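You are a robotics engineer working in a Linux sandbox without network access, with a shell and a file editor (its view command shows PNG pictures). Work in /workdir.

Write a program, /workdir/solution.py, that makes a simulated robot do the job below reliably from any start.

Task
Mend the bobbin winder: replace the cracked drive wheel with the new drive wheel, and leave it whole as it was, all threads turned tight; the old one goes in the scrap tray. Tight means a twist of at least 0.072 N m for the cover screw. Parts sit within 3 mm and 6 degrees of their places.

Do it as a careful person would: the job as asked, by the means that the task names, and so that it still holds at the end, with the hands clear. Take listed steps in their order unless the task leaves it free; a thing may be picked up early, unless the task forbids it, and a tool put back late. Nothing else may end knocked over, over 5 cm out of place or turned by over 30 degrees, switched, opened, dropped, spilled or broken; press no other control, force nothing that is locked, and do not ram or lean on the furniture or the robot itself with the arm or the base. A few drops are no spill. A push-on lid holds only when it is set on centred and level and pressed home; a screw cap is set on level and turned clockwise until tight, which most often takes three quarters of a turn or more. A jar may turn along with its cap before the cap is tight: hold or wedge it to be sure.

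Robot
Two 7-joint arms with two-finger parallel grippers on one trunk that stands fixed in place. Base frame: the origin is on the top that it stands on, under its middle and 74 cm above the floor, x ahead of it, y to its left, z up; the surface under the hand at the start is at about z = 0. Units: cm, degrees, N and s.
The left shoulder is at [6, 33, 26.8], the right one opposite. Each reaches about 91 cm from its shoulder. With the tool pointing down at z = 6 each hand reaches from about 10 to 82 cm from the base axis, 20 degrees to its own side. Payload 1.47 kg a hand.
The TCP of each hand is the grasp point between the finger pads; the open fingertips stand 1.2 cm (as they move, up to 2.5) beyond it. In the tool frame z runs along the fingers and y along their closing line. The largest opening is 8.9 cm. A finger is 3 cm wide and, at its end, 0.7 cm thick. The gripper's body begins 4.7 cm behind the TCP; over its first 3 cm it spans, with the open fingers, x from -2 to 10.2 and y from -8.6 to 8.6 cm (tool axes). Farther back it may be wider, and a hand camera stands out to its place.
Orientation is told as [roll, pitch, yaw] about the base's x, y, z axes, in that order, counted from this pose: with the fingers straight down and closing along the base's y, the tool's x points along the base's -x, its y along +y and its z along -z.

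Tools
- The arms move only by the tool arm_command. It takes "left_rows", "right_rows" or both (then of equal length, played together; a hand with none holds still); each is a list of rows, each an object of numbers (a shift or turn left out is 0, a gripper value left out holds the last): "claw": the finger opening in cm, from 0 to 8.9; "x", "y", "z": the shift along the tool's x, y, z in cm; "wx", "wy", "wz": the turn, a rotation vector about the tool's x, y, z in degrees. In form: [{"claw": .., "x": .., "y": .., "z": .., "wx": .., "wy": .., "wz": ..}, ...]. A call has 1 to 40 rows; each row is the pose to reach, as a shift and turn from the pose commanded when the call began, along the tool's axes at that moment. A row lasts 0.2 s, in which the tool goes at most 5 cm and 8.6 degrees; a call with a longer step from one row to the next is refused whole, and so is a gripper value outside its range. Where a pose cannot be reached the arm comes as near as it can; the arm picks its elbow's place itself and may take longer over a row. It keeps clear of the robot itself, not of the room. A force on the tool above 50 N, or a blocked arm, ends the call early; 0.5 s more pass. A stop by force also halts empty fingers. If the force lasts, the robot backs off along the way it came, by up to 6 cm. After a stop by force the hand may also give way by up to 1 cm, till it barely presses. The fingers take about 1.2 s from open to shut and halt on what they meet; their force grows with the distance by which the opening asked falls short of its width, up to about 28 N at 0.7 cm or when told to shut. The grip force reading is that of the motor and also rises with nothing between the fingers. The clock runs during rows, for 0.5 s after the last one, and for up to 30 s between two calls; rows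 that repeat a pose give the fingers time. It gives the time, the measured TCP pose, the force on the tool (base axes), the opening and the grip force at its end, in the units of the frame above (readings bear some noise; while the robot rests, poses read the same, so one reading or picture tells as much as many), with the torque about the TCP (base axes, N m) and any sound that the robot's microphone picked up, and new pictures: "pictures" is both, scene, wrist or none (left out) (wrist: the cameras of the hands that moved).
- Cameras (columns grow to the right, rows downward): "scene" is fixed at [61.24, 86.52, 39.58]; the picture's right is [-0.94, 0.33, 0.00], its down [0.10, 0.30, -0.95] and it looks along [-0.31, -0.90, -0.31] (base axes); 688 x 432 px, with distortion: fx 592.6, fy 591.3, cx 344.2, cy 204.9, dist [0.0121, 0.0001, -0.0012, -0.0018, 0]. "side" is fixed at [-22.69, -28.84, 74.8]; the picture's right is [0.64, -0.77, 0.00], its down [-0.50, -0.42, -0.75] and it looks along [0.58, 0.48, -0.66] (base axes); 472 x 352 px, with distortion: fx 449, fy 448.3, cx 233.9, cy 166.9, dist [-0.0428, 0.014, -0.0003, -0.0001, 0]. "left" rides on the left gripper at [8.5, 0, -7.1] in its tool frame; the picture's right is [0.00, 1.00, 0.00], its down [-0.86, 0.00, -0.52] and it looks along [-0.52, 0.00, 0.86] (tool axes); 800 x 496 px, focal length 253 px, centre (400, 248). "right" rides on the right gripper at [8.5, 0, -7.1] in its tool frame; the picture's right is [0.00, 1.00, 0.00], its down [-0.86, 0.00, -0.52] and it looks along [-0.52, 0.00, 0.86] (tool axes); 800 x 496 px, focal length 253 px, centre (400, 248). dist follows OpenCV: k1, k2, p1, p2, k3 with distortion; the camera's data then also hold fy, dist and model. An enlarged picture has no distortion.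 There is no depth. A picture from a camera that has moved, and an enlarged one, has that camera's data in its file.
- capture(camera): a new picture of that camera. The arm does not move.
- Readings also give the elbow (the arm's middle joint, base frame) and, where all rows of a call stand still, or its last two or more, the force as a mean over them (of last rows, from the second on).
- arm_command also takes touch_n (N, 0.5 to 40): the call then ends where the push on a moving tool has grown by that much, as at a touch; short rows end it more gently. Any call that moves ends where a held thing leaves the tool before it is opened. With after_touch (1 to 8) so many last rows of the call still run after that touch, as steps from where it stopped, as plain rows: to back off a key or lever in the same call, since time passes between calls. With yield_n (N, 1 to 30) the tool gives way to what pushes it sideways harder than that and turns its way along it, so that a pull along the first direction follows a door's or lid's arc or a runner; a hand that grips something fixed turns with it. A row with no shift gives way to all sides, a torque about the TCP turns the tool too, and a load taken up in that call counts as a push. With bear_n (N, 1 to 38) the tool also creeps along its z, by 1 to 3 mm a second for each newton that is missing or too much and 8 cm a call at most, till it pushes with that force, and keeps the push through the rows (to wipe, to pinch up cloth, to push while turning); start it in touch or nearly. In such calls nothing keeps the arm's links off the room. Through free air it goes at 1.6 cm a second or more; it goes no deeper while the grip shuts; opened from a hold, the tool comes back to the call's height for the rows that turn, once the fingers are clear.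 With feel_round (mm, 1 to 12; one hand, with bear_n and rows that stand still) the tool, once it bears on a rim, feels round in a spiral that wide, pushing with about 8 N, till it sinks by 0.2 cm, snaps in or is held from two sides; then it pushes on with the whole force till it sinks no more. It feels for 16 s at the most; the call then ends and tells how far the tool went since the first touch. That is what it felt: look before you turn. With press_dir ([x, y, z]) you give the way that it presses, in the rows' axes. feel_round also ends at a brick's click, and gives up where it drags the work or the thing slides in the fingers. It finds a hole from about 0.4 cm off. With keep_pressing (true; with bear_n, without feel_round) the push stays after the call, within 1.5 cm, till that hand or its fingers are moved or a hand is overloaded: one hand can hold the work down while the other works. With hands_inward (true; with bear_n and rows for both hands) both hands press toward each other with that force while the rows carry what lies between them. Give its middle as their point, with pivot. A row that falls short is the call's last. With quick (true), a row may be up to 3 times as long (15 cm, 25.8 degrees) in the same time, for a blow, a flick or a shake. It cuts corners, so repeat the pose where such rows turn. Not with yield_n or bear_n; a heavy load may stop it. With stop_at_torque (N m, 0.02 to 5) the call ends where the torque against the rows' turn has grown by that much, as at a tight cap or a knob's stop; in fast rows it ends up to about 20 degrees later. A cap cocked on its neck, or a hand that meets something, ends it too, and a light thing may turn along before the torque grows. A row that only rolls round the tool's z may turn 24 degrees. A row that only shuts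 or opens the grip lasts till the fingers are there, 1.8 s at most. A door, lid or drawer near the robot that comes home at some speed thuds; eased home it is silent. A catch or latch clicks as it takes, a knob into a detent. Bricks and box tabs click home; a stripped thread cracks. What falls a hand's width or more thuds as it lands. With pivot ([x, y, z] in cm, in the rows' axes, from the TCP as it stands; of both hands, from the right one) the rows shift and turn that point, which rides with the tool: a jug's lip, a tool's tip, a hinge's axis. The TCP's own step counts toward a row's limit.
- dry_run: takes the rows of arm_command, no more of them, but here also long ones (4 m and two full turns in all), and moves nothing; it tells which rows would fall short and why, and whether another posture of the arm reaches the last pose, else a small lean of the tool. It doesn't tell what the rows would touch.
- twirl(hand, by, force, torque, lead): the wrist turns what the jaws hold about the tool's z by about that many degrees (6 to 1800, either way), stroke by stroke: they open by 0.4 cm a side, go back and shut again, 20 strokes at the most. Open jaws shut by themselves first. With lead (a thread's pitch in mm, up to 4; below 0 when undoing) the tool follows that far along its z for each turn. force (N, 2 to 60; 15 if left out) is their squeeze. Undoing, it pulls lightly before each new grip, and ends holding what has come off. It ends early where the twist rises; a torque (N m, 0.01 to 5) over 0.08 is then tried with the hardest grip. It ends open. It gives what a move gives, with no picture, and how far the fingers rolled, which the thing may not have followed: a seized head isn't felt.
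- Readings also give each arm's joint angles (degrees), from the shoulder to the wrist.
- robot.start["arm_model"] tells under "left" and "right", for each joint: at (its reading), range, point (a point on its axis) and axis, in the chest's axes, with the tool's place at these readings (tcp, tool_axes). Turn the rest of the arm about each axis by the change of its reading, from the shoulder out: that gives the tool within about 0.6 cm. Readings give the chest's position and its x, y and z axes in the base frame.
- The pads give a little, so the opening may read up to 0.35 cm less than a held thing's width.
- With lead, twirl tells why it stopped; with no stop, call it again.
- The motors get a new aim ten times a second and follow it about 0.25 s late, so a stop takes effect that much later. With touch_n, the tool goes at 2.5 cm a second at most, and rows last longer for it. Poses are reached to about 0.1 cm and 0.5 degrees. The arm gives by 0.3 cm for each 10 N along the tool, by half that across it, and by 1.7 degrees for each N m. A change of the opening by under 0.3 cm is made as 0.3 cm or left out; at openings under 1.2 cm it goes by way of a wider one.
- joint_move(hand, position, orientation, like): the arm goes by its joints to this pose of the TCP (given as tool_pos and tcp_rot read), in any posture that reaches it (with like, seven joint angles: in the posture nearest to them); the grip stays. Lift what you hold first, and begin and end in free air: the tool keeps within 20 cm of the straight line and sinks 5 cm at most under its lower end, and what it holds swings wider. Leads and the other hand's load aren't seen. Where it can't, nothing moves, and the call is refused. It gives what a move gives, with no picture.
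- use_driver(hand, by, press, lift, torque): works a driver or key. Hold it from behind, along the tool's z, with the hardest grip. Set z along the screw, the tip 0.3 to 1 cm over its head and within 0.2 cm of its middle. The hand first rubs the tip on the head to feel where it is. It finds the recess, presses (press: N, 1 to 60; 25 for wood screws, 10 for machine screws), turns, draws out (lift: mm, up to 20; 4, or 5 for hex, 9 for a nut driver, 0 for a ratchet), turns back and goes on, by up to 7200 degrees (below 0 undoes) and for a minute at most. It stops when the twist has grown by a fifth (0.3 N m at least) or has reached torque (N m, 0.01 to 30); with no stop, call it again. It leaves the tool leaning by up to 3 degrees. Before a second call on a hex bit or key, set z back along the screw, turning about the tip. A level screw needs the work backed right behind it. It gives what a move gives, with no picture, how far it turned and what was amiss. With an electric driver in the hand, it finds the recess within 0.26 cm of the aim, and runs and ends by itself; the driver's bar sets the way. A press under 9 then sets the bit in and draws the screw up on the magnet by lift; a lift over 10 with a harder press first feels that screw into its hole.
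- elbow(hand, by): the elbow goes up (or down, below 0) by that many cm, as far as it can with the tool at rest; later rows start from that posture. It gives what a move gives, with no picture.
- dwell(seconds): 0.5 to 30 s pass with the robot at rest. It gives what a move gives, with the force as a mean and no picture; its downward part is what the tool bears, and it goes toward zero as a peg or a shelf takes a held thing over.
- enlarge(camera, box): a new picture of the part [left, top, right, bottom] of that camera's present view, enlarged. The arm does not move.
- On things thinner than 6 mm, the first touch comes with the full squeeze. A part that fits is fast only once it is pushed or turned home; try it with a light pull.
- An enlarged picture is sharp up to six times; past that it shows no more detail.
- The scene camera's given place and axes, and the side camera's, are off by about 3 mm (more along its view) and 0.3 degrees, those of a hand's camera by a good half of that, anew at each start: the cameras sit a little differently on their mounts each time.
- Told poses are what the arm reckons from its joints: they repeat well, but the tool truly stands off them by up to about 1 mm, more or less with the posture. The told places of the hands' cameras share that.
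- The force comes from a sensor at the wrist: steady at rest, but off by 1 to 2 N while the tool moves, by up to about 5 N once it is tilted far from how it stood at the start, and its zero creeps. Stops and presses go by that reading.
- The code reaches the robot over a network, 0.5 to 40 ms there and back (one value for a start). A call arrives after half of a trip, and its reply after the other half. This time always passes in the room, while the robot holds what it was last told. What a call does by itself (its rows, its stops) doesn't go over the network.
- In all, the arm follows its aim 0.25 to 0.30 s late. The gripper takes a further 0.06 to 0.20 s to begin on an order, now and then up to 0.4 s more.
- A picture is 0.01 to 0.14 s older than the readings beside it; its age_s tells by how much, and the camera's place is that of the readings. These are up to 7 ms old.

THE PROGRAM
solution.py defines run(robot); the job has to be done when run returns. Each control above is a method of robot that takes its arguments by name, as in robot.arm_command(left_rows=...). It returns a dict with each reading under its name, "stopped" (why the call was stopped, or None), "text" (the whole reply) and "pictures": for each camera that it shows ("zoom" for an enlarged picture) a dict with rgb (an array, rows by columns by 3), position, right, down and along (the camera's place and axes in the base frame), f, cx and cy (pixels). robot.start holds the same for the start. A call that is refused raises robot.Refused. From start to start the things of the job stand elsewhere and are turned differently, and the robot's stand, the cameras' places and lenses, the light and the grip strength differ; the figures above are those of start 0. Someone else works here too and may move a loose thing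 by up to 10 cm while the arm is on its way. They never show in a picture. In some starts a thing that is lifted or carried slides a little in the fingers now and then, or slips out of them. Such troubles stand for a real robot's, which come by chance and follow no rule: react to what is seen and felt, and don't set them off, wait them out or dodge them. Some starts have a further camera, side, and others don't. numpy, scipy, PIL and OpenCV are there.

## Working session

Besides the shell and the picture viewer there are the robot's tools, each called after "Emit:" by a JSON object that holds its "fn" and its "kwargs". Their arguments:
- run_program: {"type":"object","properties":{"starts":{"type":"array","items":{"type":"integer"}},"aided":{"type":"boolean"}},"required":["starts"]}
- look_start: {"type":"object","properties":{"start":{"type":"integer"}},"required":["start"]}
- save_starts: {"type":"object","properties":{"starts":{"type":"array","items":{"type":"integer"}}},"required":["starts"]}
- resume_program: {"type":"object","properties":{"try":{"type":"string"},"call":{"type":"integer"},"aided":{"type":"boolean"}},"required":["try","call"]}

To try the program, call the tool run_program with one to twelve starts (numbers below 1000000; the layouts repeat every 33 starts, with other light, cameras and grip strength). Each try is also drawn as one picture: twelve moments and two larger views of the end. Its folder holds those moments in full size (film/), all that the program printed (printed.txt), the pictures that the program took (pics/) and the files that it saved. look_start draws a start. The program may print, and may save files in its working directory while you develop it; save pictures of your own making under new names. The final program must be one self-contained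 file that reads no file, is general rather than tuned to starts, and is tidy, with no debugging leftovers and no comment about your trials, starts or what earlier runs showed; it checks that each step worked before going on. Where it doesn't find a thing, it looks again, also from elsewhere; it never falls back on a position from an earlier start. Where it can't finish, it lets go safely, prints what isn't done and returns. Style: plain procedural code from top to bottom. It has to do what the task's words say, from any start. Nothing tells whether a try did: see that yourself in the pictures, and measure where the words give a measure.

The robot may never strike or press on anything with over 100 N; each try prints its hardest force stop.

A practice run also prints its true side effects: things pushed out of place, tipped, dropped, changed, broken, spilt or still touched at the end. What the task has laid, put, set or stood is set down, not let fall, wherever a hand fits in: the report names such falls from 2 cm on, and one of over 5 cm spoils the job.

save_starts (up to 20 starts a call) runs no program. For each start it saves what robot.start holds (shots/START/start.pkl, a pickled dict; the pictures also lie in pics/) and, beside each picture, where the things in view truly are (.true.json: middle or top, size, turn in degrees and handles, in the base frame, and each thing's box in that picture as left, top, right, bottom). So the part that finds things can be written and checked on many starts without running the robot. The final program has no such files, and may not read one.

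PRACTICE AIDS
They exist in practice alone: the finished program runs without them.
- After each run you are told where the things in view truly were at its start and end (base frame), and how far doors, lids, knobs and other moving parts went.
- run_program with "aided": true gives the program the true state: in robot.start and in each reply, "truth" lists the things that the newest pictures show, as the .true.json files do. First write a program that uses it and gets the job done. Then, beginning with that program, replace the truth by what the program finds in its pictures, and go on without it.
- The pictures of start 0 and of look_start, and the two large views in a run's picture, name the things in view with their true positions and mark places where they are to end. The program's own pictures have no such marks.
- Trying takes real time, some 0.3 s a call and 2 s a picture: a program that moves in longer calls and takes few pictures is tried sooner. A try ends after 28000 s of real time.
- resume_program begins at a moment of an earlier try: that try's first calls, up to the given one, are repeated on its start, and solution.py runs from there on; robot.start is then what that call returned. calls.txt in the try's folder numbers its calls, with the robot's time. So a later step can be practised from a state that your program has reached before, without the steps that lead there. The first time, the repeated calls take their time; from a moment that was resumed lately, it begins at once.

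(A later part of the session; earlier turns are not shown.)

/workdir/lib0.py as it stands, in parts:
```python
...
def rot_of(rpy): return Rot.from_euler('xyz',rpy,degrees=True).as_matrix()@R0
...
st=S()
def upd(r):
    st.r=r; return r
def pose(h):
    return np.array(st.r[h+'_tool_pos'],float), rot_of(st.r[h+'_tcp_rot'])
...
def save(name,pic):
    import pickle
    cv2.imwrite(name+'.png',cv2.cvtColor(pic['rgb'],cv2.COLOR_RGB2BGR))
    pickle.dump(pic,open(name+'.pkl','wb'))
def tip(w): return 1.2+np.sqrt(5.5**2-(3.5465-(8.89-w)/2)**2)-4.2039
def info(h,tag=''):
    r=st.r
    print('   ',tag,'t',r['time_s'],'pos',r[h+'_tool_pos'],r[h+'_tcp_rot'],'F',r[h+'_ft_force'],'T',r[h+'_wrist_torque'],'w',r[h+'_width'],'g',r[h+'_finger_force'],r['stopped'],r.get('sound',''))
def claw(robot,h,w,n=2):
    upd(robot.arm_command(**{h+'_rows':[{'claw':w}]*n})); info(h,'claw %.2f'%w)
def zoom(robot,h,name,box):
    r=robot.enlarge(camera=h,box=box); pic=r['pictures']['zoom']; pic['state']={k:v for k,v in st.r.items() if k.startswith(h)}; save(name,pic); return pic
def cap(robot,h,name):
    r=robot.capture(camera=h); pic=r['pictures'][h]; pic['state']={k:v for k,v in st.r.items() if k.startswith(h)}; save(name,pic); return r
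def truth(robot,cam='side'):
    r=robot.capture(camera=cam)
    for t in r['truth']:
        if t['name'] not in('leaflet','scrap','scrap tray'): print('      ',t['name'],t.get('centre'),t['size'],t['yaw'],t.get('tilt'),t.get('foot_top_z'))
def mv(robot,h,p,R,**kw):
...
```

Emit:
{"fn": "run_program", "kwargs": {"starts": [0], "aided": true}}

```text
start 0: the program ran to its end; ended at 50 s after 45 calls; force stops 0; side effects: none; picture: runs/004_start0/film.png
truly, at the start (base frame, cm): bobbin winder middle [18.6, 1.2, 5.5], turned -88.0 degrees; new drive wheel middle [41.3, 9.1, 1.1], turned -4.0 degrees; wheel cover middle [18.5, 4.2, 6.9], turned -88.0 degrees; bobbin middle [18.5, 4.2, 10.0], turned -88.0 degrees; cover screw middle [18.4, 8.6, 8.0], turned -88.0 degrees; bobbin collar middle [18.5, 4.2, 9.0], turned -88.0 degrees; scrap top [35.8, 27.7, 0.4], turned -109.0 degrees; leaflet middle [56.7, 11.9, 13.3], turned -93.0 degrees; scrap tray middle [35.8, 27.7, 1.1], turned -109.0 degrees; cross screwdriver middle [34.1, -24.1, 7.8], turned -90.0 degrees
truly, at the end (base frame, cm): bobbin winder middle [18.5, 1.8, 5.5], turned -88.0 degrees; new drive wheel middle [41.3, 9.1, 1.1], turned -4.0 degrees; wheel cover middle [18.4, 4.8, 6.9], turned -88.0 degrees; bobbin middle [31.0, 9.0, 0.6], turned -89.0 degrees; cover screw middle [18.3, 9.2, 8.0], turned -88.0 degrees; cover screw middle [18.6, 0.4, 8.0], turned -88.0 degrees; bobbin collar middle [18.4, 4.8, 9.0], turned -88.0 degrees; scrap top [35.8, 27.7, 0.4], turned -109.0 degrees; cross screwdriver middle [34.1, -24.1, 7.8], turned -90.0 degrees; leaflet middle [56.7, 11.9, 13.3], turned -93.0 degrees; scrap tray middle [35.8, 27.7, 1.1], turned -109.0 degrees
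 T [-0.02, 0.02, 0.0] w 3.0 g 15.8 None 
    mv [18.5   4.2  11.87] t 41.0 pos [18.48, 4.22, 11.88] [0.2, 0.0, 0.2] F [-0.3, -0.4, -14.6] T [0.05, 0.04, -0.02] w 3.0 g 16.4 None 
    mv [18.5   4.2  12.57] t 42.0 pos [18.64, 4.46, 13.25] [-0.2, 0.0, 0.2] F [0.0, 0.1, 0.1] T [-0.01, 0.0, 0.0] w 2.32 g 0.0 stopped in row 3 (right hand): the held thing left the tool; the commanded pose is now the measured one 
    mv [18.5   4.2  15.07] t 43.1 pos [18.5, 4.19, 15.11] [-0.2, 0.0, 0.2] F [0.2, 0.3, 0.0] T [-0.05, 0.04, 0.0] w 2.32 g 0.0 None 
       bobbin winder [18.5, 1.8, 5.5] [20.0, 12.0, 11.0] -88.0 0 [0.0, 11.0]
       new drive wheel [41.3, 9.1, 1.1] [4.4, 4.4, 2.1] -4.0 0 [0.0, 2.1]
       wheel cover [18.4, 4.8, 6.9] [10.8, 5.8, 2.9] -88.0 0 [5.5, 8.4]
       bobbin [31.0, 9.0, 0.6] [2.6, 2.4, 1.1] -89.0 0 [0.0, 1.1]
       cover screw [18.3, 9.2, 8.0] [0.9, 0.9, 1.6] -88.0 0 [7.2, 8.8]
       cover screw [18.6, 0.4, 8.0] [0.9, 0.9, 1.6] -88.0 0 [7.2, 8.8]
       bobbin collar [18.4, 4.8, 9.0] [3.0, 2.9, 0.9] -88.0 0 [8.5, 9.4]
       cross screwdriver [34.1, -24.1, 7.8] [2.6, 2.6, 14.6] -90.0 1 [0.5, 15.1]
    mv [31.    2.   15.07] t 44.5 pos [31.02, 1.95, 14.96] [0.2, 0.2, -0.4] F [0.0, 0.0, 0.1] T [0.01, 0.01, 0.0] w 2.32 g 0.1 None 
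    mv [31  2  4] t 45.6 pos [30.97, 2.07, 4.06] [-0.1, 0.0, 0.1] F [0.0, 0.2, 0.0] T [-0.04, 0.0, 0.01] w 2.32 g 0.2 None 
    mv [31  2  2] t 47.5 pos [30.98, 2.01, 2.53] [0.0, 0.0, 0.0] F [0.4, 0.2, 0.5] T [-0.03, 0.02, 0.01] w 2.32 g 0.2 stopped in row 7 (right hand): the force on the tool changed by as much as was asked; the commanded pose now lies on the row's line, as far along as the tool got 
    claw 4.50 t 48.9 pos [30.99, 2.01, 2.52] [0.0, 0.0, 0.0] F [0.2, 0.1, 0.2] T [-0.01, 0.02, 0.01] w 4.52 g 0.0 None 
    mv [31  2 22] t 50.4 pos [30.91, 1.89, 21.92] [0.1, -0.1, 0.0] F [0.2, -0.2, -0.2] T [0.02, 0.02, -0.01] w 4.52 g 0.0 None 
       bobbin winder [18.5, 1.8, 5.5] [20.0, 12.0, 11.0] -88.0 0 [0.0, 11.0]
       new drive wheel [41.3, 9.1, 1.1] [4.4, 4.4, 2.1] -4.0 0 [0.0, 2.1]
       wheel cover [18.4, 4.8, 6.9] [10.8, 5.8, 2.9] -88.0 0 [5.5, 8.4]
       bobbin [31.0, 9.0, 0.6] [2.6, 2.4, 1.1] -89.0 0 [0.0, 1.1]
       cover screw [18.3, 9.2, 8.0] [0.9, 0.9, 1.6] -88.0 0 [7.2, 8.8]
       cover screw [18.6, 0.4, 8.0] [0.9, 0.9, 1.6] -88.0 0 [7.2, 8.8]
       bobbin collar [18.4, 4.8, 9.0] [3.0, 2.9, 0.9] -88.0 0 [8.5, 9.4]
       cross screwdriver [34.1, -24.1, 7.8] [2.6, 2.6, 14.6] -90.0 1 [0.5, 15.1]
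```

```bash
cd /workdir; cut -c1-170 runs/004_start0/printed.txt | sed -n 2,45p | grep -v "^       "; cat > mont.py <<'E'
import sys,cv2,numpy as np
# usage: mont.py cols scale files...
cols=int(sys.argv[1]); sc=float(sys.argv[2]); ims=[cv2.imread(f) for f in sys.argv[3:]]
H=max(i.shape[0] for i in ims);W=max(i.shape[1] for i in ims)
out=[]
for f,i in zip(sys.argv[3:],ims):
    i=np.pad(i,((0,H-i.shape[0]),(0,W-i.shape[1]),(0,0)))
    i=(255*(i/255.)**0.7).astype(np.uint8)
    i=cv2.resize(i,None,fx=sc,fy=sc,interpolation=cv2.INTER_AREA if sc<1 else cv2.INTER_CUBIC)
    cv2.putText(i,f.split('/')[-1][:-4],(3,16),0,0.5,(0,255,255),1); out.append(i)
while len(out)%cols: out.append(out[0]*0)
cv2.imwrite('/workdir/v/a.png',np.vstack([np.hstack(out[i:i+cols]) for i in range(0,len(out),cols)]))
E
cd runs/004_start0; python3 ../../mont.py 3 0.66 g0.png g1.png g2.png b0.png b1.png b2.png c0.png c1.png c2.png
```

```text
    mv [18.5  4.2 16. ] t 3.3 pos [18.5, 4.19, 15.95] [-0.2, 0.0, -0.1] F [0.2, 0.1, 0.1] T [0.0, 0.02, -0.01] w 8.88 g 0.2 None 
    mv [18.5  4.2 16. ] t 5.5 pos [18.53, 4.23, 16.03] [-0.1, -0.1, 60.3] F [0.2, 0.1, 0.1] T [-0.02, 0.03, 0.0] w 8.88 g 0.0 None 
    mv [18.5  4.2 16. ] t 9.2 pos [18.54, 4.18, 16.03] [-0.1, 0.0, -60.2] F [0.2, 0.0, 0.1] T [0.0, 0.02, 0.0] w 8.88 g 0.2 None 
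    mv [18.5  4.2 16. ] t 11.4 pos [18.41, 4.19, 15.98] [0.1, 0.0, 0.2] F [0.1, 0.0, 0.1] T [0.0, 0.01, 0.0] w 4.44 g 0.1 None 
    mv [18.5   4.2  12.04] t 13.5 pos [18.51, 4.25, 11.99] [0.1, 0.1, 0.0] F [0.1, -0.1, 0.2] T [0.02, 0.01, 0.0] w 4.44 g 0.1 None 
    claw 2.00 t 15.6 pos [18.51, 4.24, 11.99] [0.0, 0.1, 0.0] F [-0.2, -0.3, 0.1] T [0.03, -0.03, 0.0] w 2.56 g 16.2 None 
    mv [18.5   4.2  12.14] t 16.8 pos [18.51, 4.2, 12.22] [0.1, 0.1, 0.0] F [0.1, 0.0, 0.1] T [0.0, 0.01, 0.0] w 2.56 g 16.4 None 
    mv [18.5   4.2  12.24] t 18.0 pos [18.51, 4.2, 12.21] [0.1, 0.1, 0.0] F [0.3, -0.2, 0.2] T [0.03, 0.03, 0.0] w 2.56 g 16.2 None 
    mv [18.5   4.2  12.44] t 19.1 pos [18.51, 4.2, 12.43] [0.1, 0.1, 0.0] F [0.0, 0.0, -0.2] T [0.0, 0.0, 0.0] w 2.56 g 16.9 None 
    mv [18.5   4.2  12.84] t 20.3 pos [18.46, 4.19, 12.81] [-0.1, -0.4, 0.0] F [0.2, 0.1, 0.1] T [-0.01, 0.03, 0.0] w 2.56 g 16.0 None 
    mv [18.5   4.2  13.54] t 21.4 pos [18.51, 4.2, 13.6] [0.0, 0.1, 0.0] F [0.3, -0.1, 0.0] T [0.02, 0.04, 0.0] w 2.56 g 16.5 None 
    mv [18.5   4.2  15.04] t 22.5 pos [18.49, 4.21, 14.98] [0.0, 0.1, 0.0] F [0.1, 0.0, -0.1] T [0.01, 0.0, 0.0] w 2.56 g 16.7 None 
    mv [31.    9.   15.04] t 24.1 pos [31.09, 8.94, 15.02] [0.0, 0.1, 0.0] F [-0.1, 0.2, 0.2] T [-0.02, -0.02, 0.01] w 2.56 g 16.3 None 
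    mv [31  9  4] t 25.2 pos [30.98, 9.0, 4.08] [0.0, -0.3, -0.1] F [-0.1, 0.3, 0.0] T [-0.04, -0.02, -0.01] w 2.56 g 16.6 None 
    mv [31  9  2] t 27.2 pos [31.02, 9.05, 2.58] [0.0, -0.3, -0.1] F [0.1, -0.1, 0.8] T [0.0, 0.03, 0.0] w 2.56 g 16.3 stopped in row 7 (right hand): the force on the too
    claw 4.50 t 28.8 pos [31.0, 8.95, 2.59] [0.1, 0.2, -0.1] F [0.1, 0.1, 0.2] T [-0.01, 0.01, 0.0] w 4.48 g 0.1 None 
    mv [31  9 16] t 30.1 pos [30.94, 9.08, 16.05] [-0.1, -0.2, -0.1] F [0.3, 0.0, -0.2] T [0.0, 0.04, 0.0] w 4.48 g 0.1 None 
    mv [18.5  4.2 16. ] t 31.6 pos [18.56, 4.11, 15.95] [-0.2, -0.1, 0.2] F [0.3, 0.0, 0.3] T [0.0, 0.05, -0.03] w 4.48 g 0.0 None 
    mv [18.5   4.2  11.07] t 34.1 pos [18.5, 4.24, 11.1] [0.3, 0.3, 0.2] F [0.1, -0.1, 0.4] T [0.01, 0.01, 0.0] w 4.48 g 0.1 None 
    claw 2.50 t 36.2 pos [18.51, 4.18, 11.11] [0.0, 0.3, 0.1] F [0.9, -3.7, 1.2] T [-0.05, -0.05, 0.02] w 3.0 g 16.9 None 
    mv [18.5   4.2  11.17] t 37.4 pos [18.49, 4.19, 11.11] [-0.1, -0.1, 0.1] F [1.1, -2.7, 0.1] T [0.05, 0.0, 0.03] w 3.0 g 15.9 None 
    mv [18.5   4.2  11.27] t 38.7 pos [18.49, 4.19, 11.11] [-0.1, -0.1, -0.1] F [-0.1, -2.2, -3.2] T [0.03, 0.02, 0.07] w 3.0 g 16.2 None 
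    mv [18.5   4.2  11.47] t 39.9 pos [18.46, 4.15, 11.19] [0.2, -0.1, -0.3] F [0.0, -1.4, -13.0] T [-0.02, 0.02, 0.0] w 3.0 g 15.8 None 
    mv [18.5   4.2  11.87] t 41.0 pos [18.48, 4.22, 11.88] [0.2, 0.0, 0.2] F [-0.3, -0.4, -14.6] T [0.05, 0.04, -0.02] w 3.0 g 16.4 None 
    mv [18.5   4.2  12.57] t 42.0 pos [18.64, 4.46, 13.25] [-0.2, 0.0, 0.2] F [0.0, 0.1, 0.1] T [-0.01, 0.0, 0.0] w 2.32 g 0.0 stopped in row 3 (right hand): the held thi
    mv [18.5   4.2  15.07] t 43.1 pos [18.5, 4.19, 15.11] [-0.2, 0.0, 0.2] F [0.2, 0.3, 0.0] T [-0.05, 0.04, 0.0] w 2.32 g 0.0 None 
    mv [31.    2.   15.07] t 44.5 pos [31.02, 1.95, 14.96] [0.2, 0.2, -0.4] F [0.0, 0.0, 0.1] T [0.01, 0.01, 0.0] w 2.32 g 0.1 None 
    mv [31  2  4] t 45.6 pos [30.97, 2.07, 4.06] [-0.1, 0.0, 0.1] F [0.0, 0.2, 0.0] T [-0.04, 0.0, 0.01] w 2.32 g 0.2 None 
```

View /workdir/v/a.png

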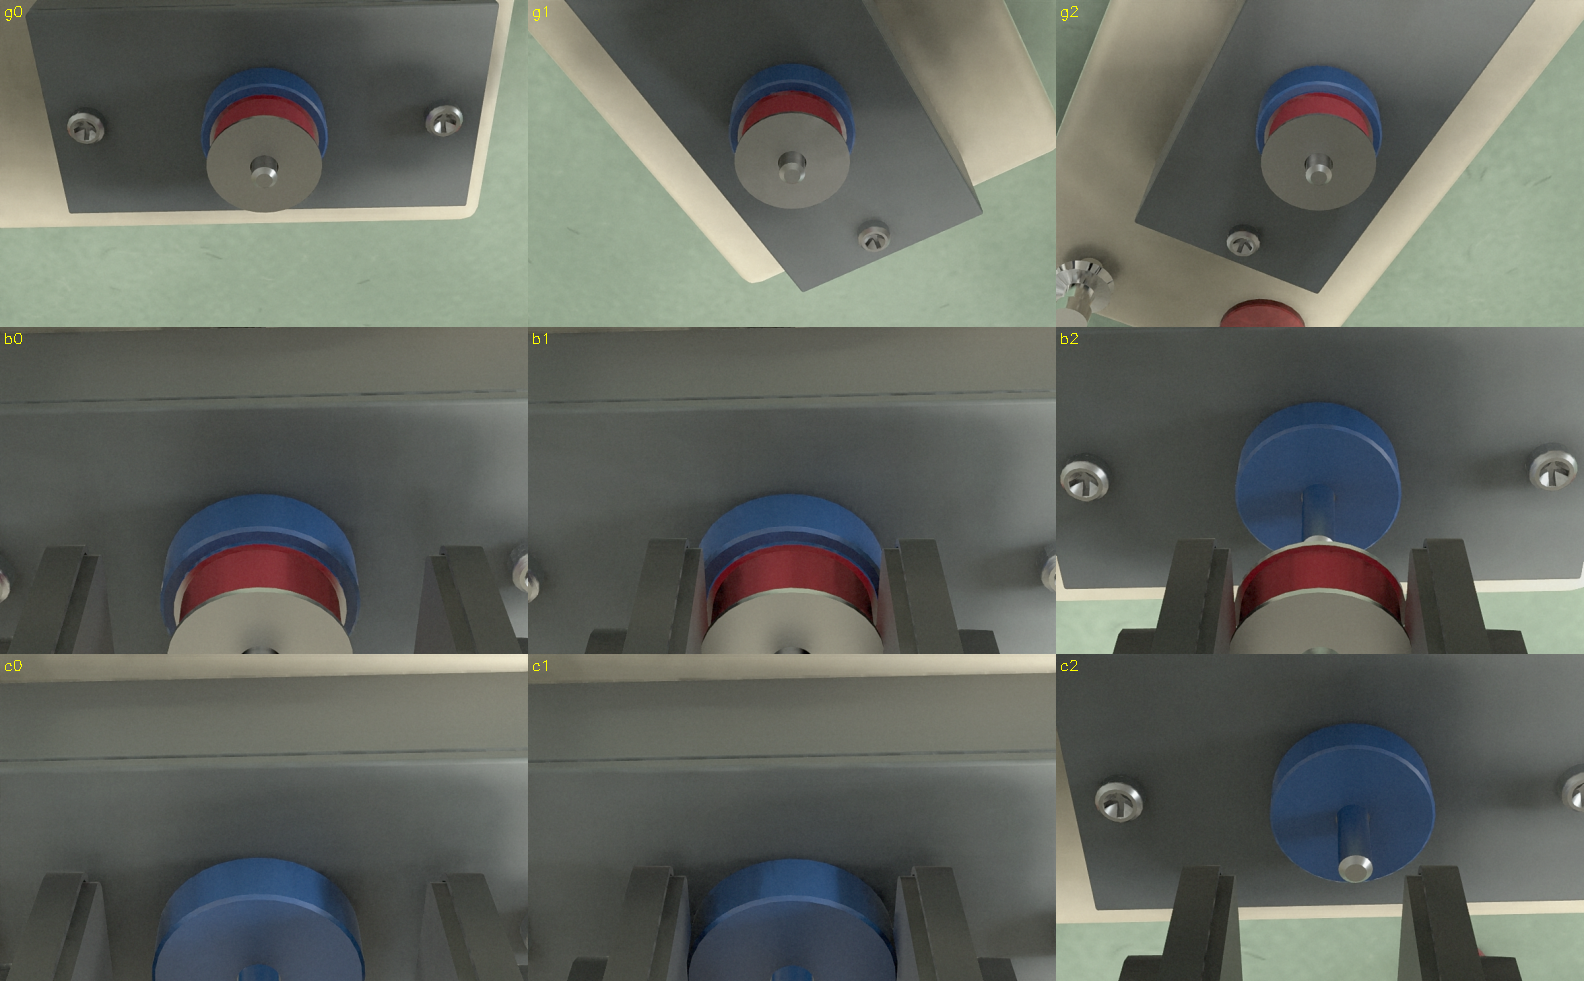

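```bash
cd /workdir; sed -n 20,36p runs/004_start0/calls.txt; cat lib0.py > solution.py; cat >> solution.py <<'E'
def run(robot):
    upd(robot.start)
    h='right'; R=rot_of([0,0,0]); info(h)
    zc=8.55+tip(2.9)
    mv(robot,h,[18.5,4.2,zc],R,touch_n=3,step=1)
    claw(robot,h,0)
    for a in [5,10,20,40,60]:
        mv(robot,h,[18.5,4.2,zc],rot_of([0,0,a]),hold=2)
    truth(robot)
    mv(robot,h,[18.5,4.2,zc+0.35],rot_of([0,0,60]),hold=2)
    for a in [50,20,-20,-60,0,60,0]:
        mv(robot,h,[18.5,4.2,pose(h)[0][2]+0.3],rot_of([0,0,a]),hold=2)
        truth(robot)
    zoom(robot,h,'c2',[320,230,480,330])
E
```

```text
20 22.6 s capture
21 24.1 s arm_command
22 25.2 s arm_command
23 27.2 s arm_command
24 27.2 s enlarge
25 28.8 s arm_command
26 30.1 s arm_command
27 31.6 s arm_command
28 34.1 s arm_command
29 34.1 s enlarge
30 36.2 s arm_command
31 36.2 s enlarge
32 37.4 s arm_command
33 38.7 s arm_command
34 39.9 s arm_command
35 41.0 s arm_command
36 42.0 s arm_command
```

Emit:
{"fn": "resume_program", "kwargs": {"try": "004_start0", "call": 27, "aided": true}}

```text
start 0: the program ran to its end; ended at 59 s after 24 calls; force stops 0; side effects: none; picture: runs/005_start0/film.png
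truly, at the start (base frame, cm): bobbin winder middle [18.6, 1.2, 5.5], turned -88.0 degrees; new drive wheel middle [41.3, 9.1, 1.1], turned -4.0 degrees; wheel cover middle [18.5, 4.2, 6.9], turned -88.0 degrees; bobbin middle [18.5, 4.2, 10.0], turned -88.0 degrees; cover screw middle [18.4, 8.6, 8.0], turned -88.0 degrees; bobbin collar middle [18.5, 4.2, 9.0], turned -88.0 degrees; scrap top [35.8, 27.7, 0.4], turned -109.0 degrees; leaflet middle [56.7, 11.9, 13.3], turned -93.0 degrees; scrap tray middle [35.8, 27.7, 1.1], turned -109.0 degrees; cross screwdriver middle [34.1, -24.1, 7.8], turned -90.0 degrees
truly, at the end (base frame, cm): bobbin winder middle [18.0, 1.6, 6.5], turned -99.0 degrees; new drive wheel middle [41.3, 9.1, 1.1], turned -4.0 degrees; wheel cover middle [18.4, 4.4, 8.3], turned -99.0 degrees; bobbin middle [31.0, 9.0, 0.6], turned -89.0 degrees; cover screw middle [19.0, 8.7, 9.7], turned -99.0 degrees; cover screw middle [17.6, 0.0, 8.9], turned -99.0 degrees; bobbin collar middle [18.2, 4.3, 10.3], turned -106.0 degrees; scrap top [35.8, 27.7, 0.4], turned -109.0 degrees; scrap tray middle [35.8, 27.7, 1.1], turned -109.0 degrees; cross screwdriver middle [34.1, -24.1, 7.8], turned -90.0 degrees; leaflet middle [56.7, 11.9, 13.3], turned -93.0 degrees
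 [5.9, 9.6]
       bobbin [31.0, 9.0, 0.6] [2.6, 2.4, 1.1] -89.0 0 [0.0, 1.1]
       cover screw [21.2, 7.8, 9.1] [0.9, 0.9, 1.6] -129.0 4 [8.3, 9.9]
       cover screw [15.6, 1.0, 8.5] [0.9, 0.9, 1.6] -129.0 4 [7.7, 9.3]
       bobbin collar [18.4, 4.3, 9.8] [3.0, 2.9, 0.9] -166.0 4 [9.2, 10.3]
       cross screwdriver [34.1, -24.1, 7.8] [2.6, 2.6, 14.6] -90.0 1 [0.5, 15.1]
    mv [18.5   4.2  12.22] t 53.3 pos [18.46, 4.21, 12.25] [0.2, 0.1, -0.3] F [-0.6, 0.4, -14.9] T [0.09, -0.06, -0.09] w 2.88 g 28.6 None 
       bobbin winder [17.5, 1.7, 6.2] [20.0, 12.0, 11.0] -107.0 5 [-0.1, 12.5]
       new drive wheel [41.3, 9.1, 1.1] [4.4, 4.4, 2.1] -4.0 0 [0.0, 2.1]
       wheel cover [18.3, 4.4, 7.9] [10.8, 5.8, 2.9] -107.0 5 [6.0, 9.8]
       bobbin [31.0, 9.0, 0.6] [2.6, 2.4, 1.1] -89.0 0 [0.0, 1.1]
       cover screw [19.6, 8.5, 9.3] [0.9, 0.9, 1.6] -107.0 5 [8.4, 10.1]
       cover screw [17.0, 0.1, 8.6] [0.9, 0.9, 1.6] -107.0 5 [7.7, 9.4]
       bobbin collar [18.3, 4.3, 9.9] [3.0, 2.9, 0.9] -110.0 4 [9.3, 10.5]
       cross screwdriver [34.1, -24.1, 7.8] [2.6, 2.6, 14.6] -90.0 1 [0.5, 15.1]
    mv [18.5   4.2  12.55] t 55.9 pos [18.52, 4.17, 12.56] [-0.1, 0.2, 60.3] F [-0.1, -0.5, -14.4] T [0.03, -0.05, -0.04] w 2.88 g 28.2 None 
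       bobbin winder [18.9, 1.4, 6.4] [20.0, 12.0, 11.0] -80.0 6 [-0.1, 12.9]
       new drive wheel [41.3, 9.1, 1.1] [4.4, 4.4, 2.1] -4.0 0 [0.0, 2.1]
       wheel cover [18.4, 4.2, 8.1] [10.8, 5.8, 2.9] -80.0 6 [6.1, 10.1]
       bobbin [31.0, 9.0, 0.6] [2.6, 2.4, 1.1] -89.0 0 [0.0, 1.1]
       cover screw [17.6, 8.4, 9.6] [0.9, 0.9, 1.6] -80.0 6 [8.8, 10.5]
       bobbin collar [18.4, 4.0, 10.1] [3.0, 2.9, 0.9] -49.0 6 [9.5, 10.8]
       cross screwdriver [34.1, -24.1, 7.8] [2.6, 2.6, 14.6] -90.0 1 [0.5, 15.1]
    mv [18.5   4.2  12.86] t 58.5 pos [18.47, 4.21, 12.82] [0.2, 0.1, 0.3] F [0.7, -0.1, -14.9] T [0.16, 0.01, 0.08] w 2.88 g 27.9 None 
       bobbin winder [18.0, 1.6, 6.5] [20.0, 12.0, 11.0] -99.0 6 [-0.2, 13.3]
       new drive wheel [41.3, 9.1, 1.1] [4.4, 4.4, 2.1] -4.0 0 [0.0, 2.1]
       wheel cover [18.4, 4.4, 8.3] [10.8, 5.8, 2.9] -99.0 6 [6.2, 10.3]
       bobbin [31.0, 9.0, 0.6] [2.6, 2.4, 1.1] -89.0 0 [0.0, 1.1]
       cover screw [19.0, 8.7, 9.7] [0.9, 0.9, 1.6] -99.0 6 [8.8, 10.6]
       cover screw [17.6, 0.0, 8.9] [0.9, 0.9, 1.6] -99.0 6 [8.0, 9.8]
       bobbin collar [18.2, 4.3, 10.3] [3.0, 2.9, 0.9] -106.0 6 [9.6, 10.9]
       cross screwdriver [34.1, -24.1, 7.8] [2.6, 2.6, 14.6] -90.0 1 [0.5, 15.1]
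```

```bash
cd /workdir; grep -E "mv|claw|collar" runs/005_start0/printed.txt | cut -c1-150 | head -24; cd runs/005_start0;  python3 ../../mont.py 2 0.8 c2.png film/11*.png
```

```text
    mv [18.5   4.2  11.02] t 34.1 pos [18.47, 4.25, 11.08] [0.3, 0.3, 0.2] F [0.1, 0.1, 0.0] T [-0.03, 0.01, 0.0] w 4.48 g 0.1 None 
    claw 0.00 t 35.7 pos [18.48, 4.18, 11.06] [0.2, 0.3, 0.2] F [0.0, -2.6, 0.4] T [-0.07, -0.01, 0.0] w 3.0 g 27.9 None 
    mv [18.5   4.2  11.02] t 36.8 pos [18.47, 4.18, 11.06] [0.0, 0.0, 4.8] F [-1.2, -5.1, 3.8] T [0.02, 0.05, -0.03] w 3.0 g 28.4 None 
    mv [18.5   4.2  11.02] t 38.0 pos [18.47, 4.18, 11.06] [0.1, 0.0, 9.9] F [-1.2, -5.1, 3.9] T [0.03, 0.04, -0.03] w 3.0 g 28.8 None 
    mv [18.5   4.2  11.02] t 39.3 pos [18.47, 4.19, 11.05] [-0.4, 0.1, 20.0] F [-4.0, -6.6, 5.3] T [0.03, 0.09, -0.04] w 3.0 g 27.9 None 
    mv [18.5   4.2  11.02] t 40.8 pos [18.59, 4.27, 11.04] [-0.1, 0.0, 39.9] F [-0.3, -3.5, 3.3] T [-0.06, 0.1, -0.04] w 2.95 g 27.6 None 
    mv [18.5   4.2  11.02] t 42.4 pos [18.59, 4.33, 11.01] [-0.1, -0.5, 60.3] F [2.5, 0.8, 1.3] T [0.0, -0.05, -0.01] w 2.88 g 27.7 None 
       bobbin collar [18.5, 4.2, 9.0] [3.0, 2.9, 0.9] -45.0 0 [8.5, 9.4]
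    mv [18.5   4.2  11.37] t 43.5 pos [18.44, 4.27, 11.01] [0.2, -0.2, 60.0] F [2.0, 6.1, -6.4] T [0.1, -0.11, 0.03] w 2.88 g 27.5 None 
    mv [18.5   4.2  11.31] t 44.9 pos [18.42, 3.99, 11.0] [0.2, 0.6, 50.0] F [2.5, 3.1, -10.5] T [0.24, 0.0, 0.03] w 2.88 g 27.8 None 
       bobbin collar [18.2, 3.8, 9.0] [3.0, 2.9, 0.9] -55.0 0 [8.5, 9.4]
    mv [18.5  4.2 11.3] t 46.6 pos [18.5, 4.17, 11.27] [0.2, -0.2, 19.9] F [-0.1, -1.1, -15.2] T [0.05, -0.01, 0.03] w 2.88 g 28.0 None 
       bobbin collar [18.3, 4.1, 9.2] [3.0, 2.9, 0.9] -85.0 1 [8.7, 9.7]
    mv [18.5   4.2  11.57] t 48.6 pos [18.57, 4.22, 11.65] [-0.1, -0.2, -20.0] F [0.4, -0.1, -15.0] T [0.12, -0.07, 0.04] w 2.93 g 27.3 None 
       bobbin collar [18.4, 4.3, 9.5] [3.0, 2.9, 0.9] -125.0 2 [9.0, 10.0]
    mv [18.5   4.2  11.95] t 50.8 pos [18.48, 4.19, 11.92] [0.0, -0.2, -60.0] F [0.2, -0.5, -14.9] T [0.07, -0.05, 0.03] w 2.93 g 28.2 None 
       bobbin collar [18.4, 4.3, 9.8] [3.0, 2.9, 0.9] -166.0 4 [9.2, 10.3]
    mv [18.5   4.2  12.22] t 53.3 pos [18.46, 4.21, 12.25] [0.2, 0.1, -0.3] F [-0.6, 0.4, -14.9] T [0.09, -0.06, -0.09] w 2.88 g 28.6 None 
       bobbin collar [18.3, 4.3, 9.9] [3.0, 2.9, 0.9] -110.0 4 [9.3, 10.5]
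    mv [18.5   4.2  12.55] t 55.9 pos [18.52, 4.17, 12.56] [-0.1, 0.2, 60.3] F [-0.1, -0.5, -14.4] T [0.03, -0.05, -0.04] w 2.88 g 28.2 None 
       bobbin collar [18.4, 4.0, 10.1] [3.0, 2.9, 0.9] -49.0 6 [9.5, 10.8]
    mv [18.5   4.2  12.86] t 58.5 pos [18.47, 4.21, 12.82] [0.2, 0.1, 0.3] F [0.7, -0.1, -14.9] T [0.16, 0.01, 0.08] w 2.88 g 27.9 None 
       bobbin collar [18.2, 4.3, 10.3] [3.0, 2.9, 0.9] -106.0 6 [9.6, 10.9]
```

View /workdir/v/a.png

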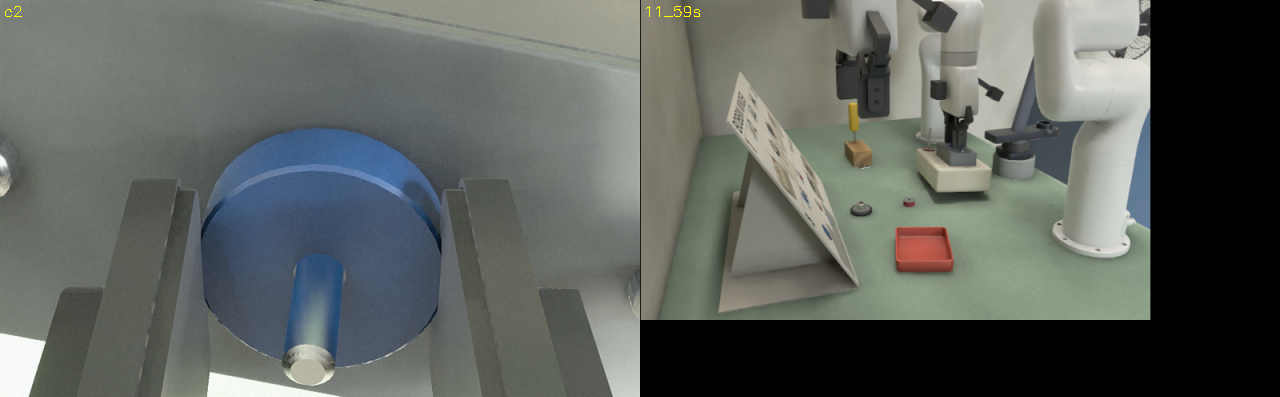

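```bash
cd /workdir; cat >> lib0.py <<'E'
def frame(z,x):
    z=np.array(z,float);z/=np.linalg.norm(z);x=np.array(x,float);x=x-z*(x@z);x/=np.linalg.norm(x)
    return np.c_[x,np.cross(z,x),z]
def dry(robot,h,p,R):
    p0,Ra=pose(h)
    d=Ra.T@(np.array(p,float)-p0); w=Rot.from_matrix(Ra.T@R).as_rotvec(degrees=True)
    r=robot.dry_run(**{h+'_rows':[dict(zip(['x','y','z','wx','wy','wz'],map(float,list(d)+list(w))))]})
    print('dry',np.round(p,1),{k:v for k,v in r.items() if k not in('pictures','truth')})
E
cat lib0.py > solution.py; cat >> solution.py <<'E'
def run(robot):
    upd(robot.start)
    h='right'; R=rot_of([0,0,90]); info(h)
    mv(robot,h,[18.5,4.2,22],R)
    l='left'
    t=np.radians(45); RL=frame([0,-np.sin(t),-np.cos(t)],[0,1,-1])
    mv(robot,l,[35,30,30],rot_of([0,0,-90]),claw=0)
    print(st.r['left_joint angles'])
    c=np.array([18.45,7.0,8.4])
    p=c-RL[:,2]*2.45+[0,0,0.7]
    dry(robot,l,p+[0,8,8],RL)
    mv(robot,l,p+[0,8,8],RL)
    print(st.r['left_joint angles'])
    mv(robot,l,p+[0,2,2],RL)
    zc=8.55+tip(2.9)
    mv(robot,h,[18.5,4.2,zc],R,touch_n=3,step=1)
    for dy in [2,1,0]:
        dry(robot,l,p+[0,dy,0],RL)
    r=robot.capture(camera='scene'); save('s0',r['pictures']['scene'])
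    r=robot.enlarge(camera='scene',box=[340,100,540,270]); save('s1',r['pictures']['zoom'])
    r=robot.enlarge(camera='side',box=[150,150,350,300]); save('s2',r['pictures']['zoom'])
    cap(robot,l,'l0')
E
```

```text
(no output)
```

Emit:
{"fn": "resume_program", "kwargs": {"try": "004_start0", "call": 27, "aided": true}}

```text
start 0: the program ran to its end; ended at 45 s after 13 calls; force stops 0; side effects: none; picture: runs/006_start0/film.png
truly, at the start (base frame, cm): bobbin winder middle [18.6, 1.2, 5.5], turned -88.0 degrees; new drive wheel middle [41.3, 9.1, 1.1], turned -4.0 degrees; wheel cover middle [18.5, 4.2, 6.9], turned -88.0 degrees; bobbin middle [18.5, 4.2, 10.0], turned -88.0 degrees; cover screw middle [18.4, 8.6, 8.0], turned -88.0 degrees; bobbin collar middle [18.5, 4.2, 9.0], turned -88.0 degrees; scrap top [35.8, 27.7, 0.4], turned -109.0 degrees; leaflet middle [56.7, 11.9, 13.3], turned -93.0 degrees; scrap tray middle [35.8, 27.7, 1.1], turned -109.0 degrees; cross screwdriver middle [34.1, -24.1, 7.8], turned -90.0 degrees
truly, at the end (base frame, cm): bobbin winder middle [18.6, 1.2, 5.5], turned -88.0 degrees; new drive wheel middle [41.3, 9.1, 1.1], turned -4.0 degrees; wheel cover middle [18.5, 4.2, 6.9], turned -88.0 degrees; bobbin middle [31.0, 9.0, 0.6], turned -89.0 degrees; cover screw middle [18.4, 8.6, 8.0], turned -88.0 degrees; cover screw middle [18.6, -0.2, 8.0], turned -88.0 degrees; bobbin collar middle [18.5, 4.2, 9.0], turned -88.0 degrees; scrap top [35.8, 27.7, 0.4], turned -109.0 degrees; scrap tray middle [35.8, 27.7, 1.1], turned -109.0 degrees; cross screwdriver middle [34.1, -24.1, 7.8], turned -90.0 degrees; leaflet middle [56.7, 11.9, 13.3], turned -93.0 degrees
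     t 31.6 pos [18.55, 4.11, 15.95] [-0.2, -0.1, 0.2] F [0.3, 0.0, 0.3] T [0.0, 0.05, -0.03] w 4.48 g 0.0 None 
    mv [18.5  4.2 22. ] t 34.6 pos [18.53, 4.23, 22.0] [0.1, -0.1, 90.3] F [0.1, -0.1, 0.2] T [0.01, -0.01, 0.0] w 4.48 g 0.1 None 
    mv [35 30 30] t 37.7 pos [34.95, 30.01, 30.07] [0.1, -0.2, -90.3] F [0.1, -0.1, 0.3] T [0.0, 0.01, -0.01] w 0.0 g 22.8 None 
[-37.4, -45.2, 30.1, 136.7, 21.1, 84.8, 72.5]
dry [18.4 16.7 18.8] {'stopped': None, 'text': "left hand would fall short: row 1 (row 1: the arm would meet the robot's body; short by 1.9 cm and 3.0 degrees; another posture of the arm reaches the last pose)", 'left hand would fall short': "row 1 (row 1: the arm would meet the robot's body; short by 1.9 cm and 3.0 degrees; another posture of the arm reaches the last pose)"}
    mv [18.45 16.73 18.83] t 39.5 pos [19.75, 17.73, 19.72] [-0.4, -41.4, -89.5] F [0.3, 0.2, 0.2] T [0.01, 0.05, -0.03] w 0.0 g 22.8 None 
[-19.2, -85.0, 11.6, 178.9, 50.9, 99.5, 73.3]
    mv [18.45 10.73 12.83] t 40.2 pos [19.82, 17.7, 19.71] [-0.2, -41.3, -89.6] F [0.2, 0.0, 0.2] T [0.02, 0.03, -0.01] w 0.0 g 22.9 None 
    mv [18.5   4.2  11.02] t 45.2 pos [18.54, 4.24, 11.03] [0.2, 0.0, 90.1] F [0.1, 0.1, 0.3] T [0.01, 0.01, 0.0] w 4.48 g 0.1 None 
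dry [18.4 10.7 10.8] {'stopped': None, 'text': "left hand would fall short: row 1 (row 1: the arm would meet the robot's body; short by 11.3 cm and 3.0 degrees; another posture of the arm reaches the last pose)", 'left hand would fall short': "row 1 (row 1: the arm would meet the robot's body; short by 11.3 cm and 3.0 degrees; another posture of the arm reaches the last pose)"}
dry [18.4  9.7 10.8] {'stopped': None, 'text': "left hand would fall short: row 1 (row 1: the arm would meet the robot's body; short by 11.9 cm and 3.0 degrees; another posture of the arm reaches the last pose)", 'left hand would fall short': "row 1 (row 1: the arm would meet the robot's body; short by 11.9 cm and 3.0 degrees; another posture of the arm reaches the last pose)"}
dry [18.4  8.7 10.8] {'stopped': None, 'text': "left hand would fall short: row 1 (row 1: the arm would meet the robot's body; short by 12.6 cm and 3.0 degrees; another posture of the arm reaches the last pose)", 'left hand would fall short': "row 1 (row 1: the arm would meet the robot's body; short by 12.6 cm and 3.0 degrees; another posture of the arm reaches the last pose)"}
```

```bash
cd /workdir/runs/006_start0;  python3 ../../mont.py 2 1 s0.png s1.png s2.png l0.png
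```

```text
(no output)
```

View /workdir/v/a.png

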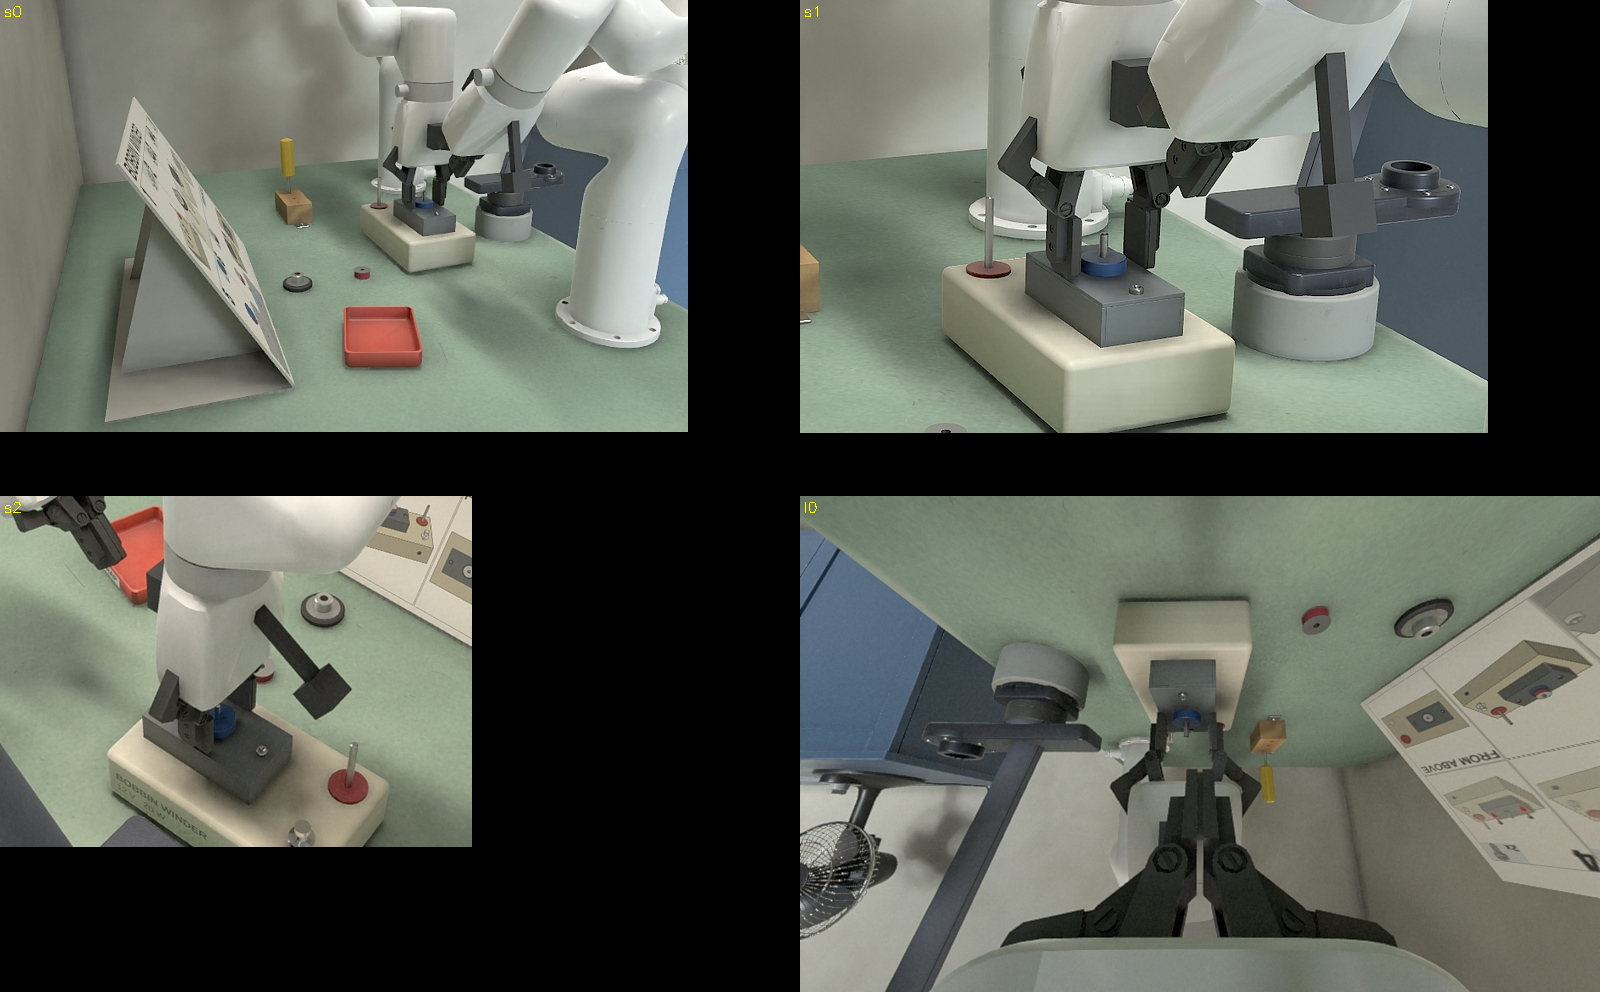

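```bash
cd /workdir; cat lib0.py > solution.py; cat >> solution.py <<'E'
def run(robot):
    upd(robot.start)
    az=np.radians(35); u=np.array([np.cos(az),np.sin(az),0])
    h='right'; R=rot_of([0,0,35]); info(h)
    mv(robot,h,[18.5,4.2,22],R)
    l='left'
    t=np.radians(45); RL=frame(-u*np.sin(t)+[0,0,-np.cos(t)],u+[0,0,-1])
    mv(robot,l,[40,30,30],rot_of([0,0,-145]),claw=0)
    print(st.r['left_joint angles'])
    c=np.array([20.3,7.3,8.4])
    p=c-RL[:,2]*2.45+[0,0,0.7]
    dry(robot,l,p+u*8+[0,0,8],RL)
    mv(robot,l,p+u*8+[0,0,8],RL)
    print(st.r['left_joint angles'])
    zc=8.55+tip(2.9)
    mv(robot,h,[18.5,4.2,zc],R,touch_n=3,step=1)
    for dy in [4,3,2,1,0]:
        dry(robot,l,p+u*dy,RL)
    mv(robot,l,p+[0,0,0.5],RL)
    print(st.r['left_joint angles'])
    r=robot.enlarge(camera='scene',box=[300,100,540,270]); save('s1',r['pictures']['zoom'])
    r=robot.enlarge(camera='side',box=[150,150,350,300]); save('s2',r['pictures']['zoom'])
    cap(robot,l,'l0')
E
```

```text
(no output)
```

Emit:
{"fn": "resume_program", "kwargs": {"try": "004_start0", "call": 27}}

```text
start 0: the program ran to its end; ended at 46 s after 14 calls; force stops 0; side effects: none; picture: runs/007_start0/film.png
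truly, at the start (base frame, cm): bobbin winder middle [18.6, 1.2, 5.5], turned -88.0 degrees; new drive wheel middle [41.3, 9.1, 1.1], turned -4.0 degrees; wheel cover middle [18.5, 4.2, 6.9], turned -88.0 degrees; bobbin middle [18.5, 4.2, 10.0], turned -88.0 degrees; cover screw middle [18.4, 8.6, 8.0], turned -88.0 degrees; bobbin collar middle [18.5, 4.2, 9.0], turned -88.0 degrees; scrap top [35.8, 27.7, 0.4], turned -109.0 degrees; leaflet middle [56.7, 11.9, 13.3], turned -93.0 degrees; scrap tray middle [35.8, 27.7, 1.1], turned -109.0 degrees; cross screwdriver middle [34.1, -24.1, 7.8], turned -90.0 degrees
truly, at the end (base frame, cm): bobbin winder middle [18.6, 1.2, 5.5], turned -88.0 degrees; new drive wheel middle [41.3, 9.1, 1.1], turned -4.0 degrees; wheel cover middle [18.5, 4.2, 6.9], turned -88.0 degrees; bobbin middle [31.0, 9.0, 0.6], turned -89.0 degrees; cover screw middle [18.4, 8.6, 8.0], turned -88.0 degrees; cover screw middle [18.6, -0.2, 8.0], turned -88.0 degrees; bobbin collar middle [18.5, 4.2, 9.0], turned -88.0 degrees; scrap top [35.8, 27.7, 0.4], turned -109.0 degrees; scrap tray middle [35.8, 27.7, 1.1], turned -109.0 degrees; cross screwdriver middle [34.1, -24.1, 7.8], turned -90.0 degrees; leaflet middle [56.7, 11.9, 13.3], turned -93.0 degrees
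     t 31.6 pos [18.55, 4.11, 15.95] [-0.2, -0.1, 0.2] F [0.3, 0.0, 0.3] T [0.0, 0.05, -0.03] w 4.48 g 0.0 None 
    mv [18.5  4.2 22. ] t 33.1 pos [18.51, 4.22, 22.03] [0.3, -0.1, 35.1] F [0.1, 0.0, -0.1] T [0.02, 0.01, -0.01] w 4.48 g 0.1 None 
    mv [40 30 30] t 37.5 pos [39.95, 30.01, 29.97] [0.1, 0.2, -145.3] F [0.1, 0.0, -0.1] T [0.0, 0.01, -0.01] w 0.0 g 22.6 None 
[-33.6, -32.5, 30.2, 130.4, 16.0, 78.6, 24.0]
dry [28.3 12.9 18.8] {'stopped': None, 'text': 'every row is in reach', 'every row is in reach': ''}
    mv [28.27 12.88 18.83] t 39.4 pos [28.27, 12.77, 18.94] [-0.2, -45.5, -144.5] F [0.2, 0.1, -0.1] T [-0.02, 0.04, 0.0] w 0.0 g 22.4 None 
[-25.3, -11.8, 39.6, 138.3, 38.7, 88.2, 32.3]
    mv [18.5   4.2  11.02] t 44.3 pos [18.49, 4.23, 11.0] [0.2, 0.0, 35.0] F [0.1, 0.3, 0.2] T [-0.04, 0.01, 0.0] w 4.48 g 0.1 None 
dry [25.  10.6 10.8] {'stopped': None, 'text': 'every row is in reach', 'every row is in reach': ''}
dry [24.2 10.  10.8] {'stopped': None, 'text': 'every row is in reach', 'every row is in reach': ''}
dry [23.4  9.4 10.8] {'stopped': None, 'text': 'every row is in reach', 'every row is in reach': ''}
dry [22.5  8.9 10.8] {'stopped': None, 'text': 'every row is in reach', 'every row is in reach': ''}
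dry [21.7  8.3 10.8] {'stopped': None, 'text': 'every row is in reach', 'every row is in reach': ''}
    mv [21.72  8.29 11.33] t 45.5 pos [21.73, 8.39, 11.29] [-0.1, -44.8, -145.2] F [0.1, 0.2, -0.2] T [-0.03, 0.05, 0.02] w 0.0 g 22.6 None 
[-17.8, -10.9, 47.0, 151.2, 49.4, 72.0, 30.3]
```

```bash
cd /workdir; cat lib0.py > solution.py; cat >> solution.py <<'E'
def run(robot):
    upd(robot.start)
    h='right'; R=rot_of([0,0,35]); l='left'
    p,RL=pose(l)
    mv(robot,l,p-[0,0,1.5],RL,touch_n=4,step=0.3)
    upd(robot.arm_command(left_rows=[{}]*10,bear_n=30,keep_pressing=True,press_dir=list(map(float,RL.T@[0,0,-1])))); info(l); print(st.r['text'][:300])
    r=robot.enlarge(camera='scene',box=[300,100,540,270]); save('s1',r['pictures']['zoom'])
    claw(robot,h,0)
    p0=pose(h)[0]
    for i in range(16):
        upd(robot.arm_command(right_rows=[{'z':-0.15}]*2)); info(h); info(l,'       L')
    truth(robot)
    zoom(robot,h,'c2',[320,230,480,330])
E
```

```text
(no output)
```

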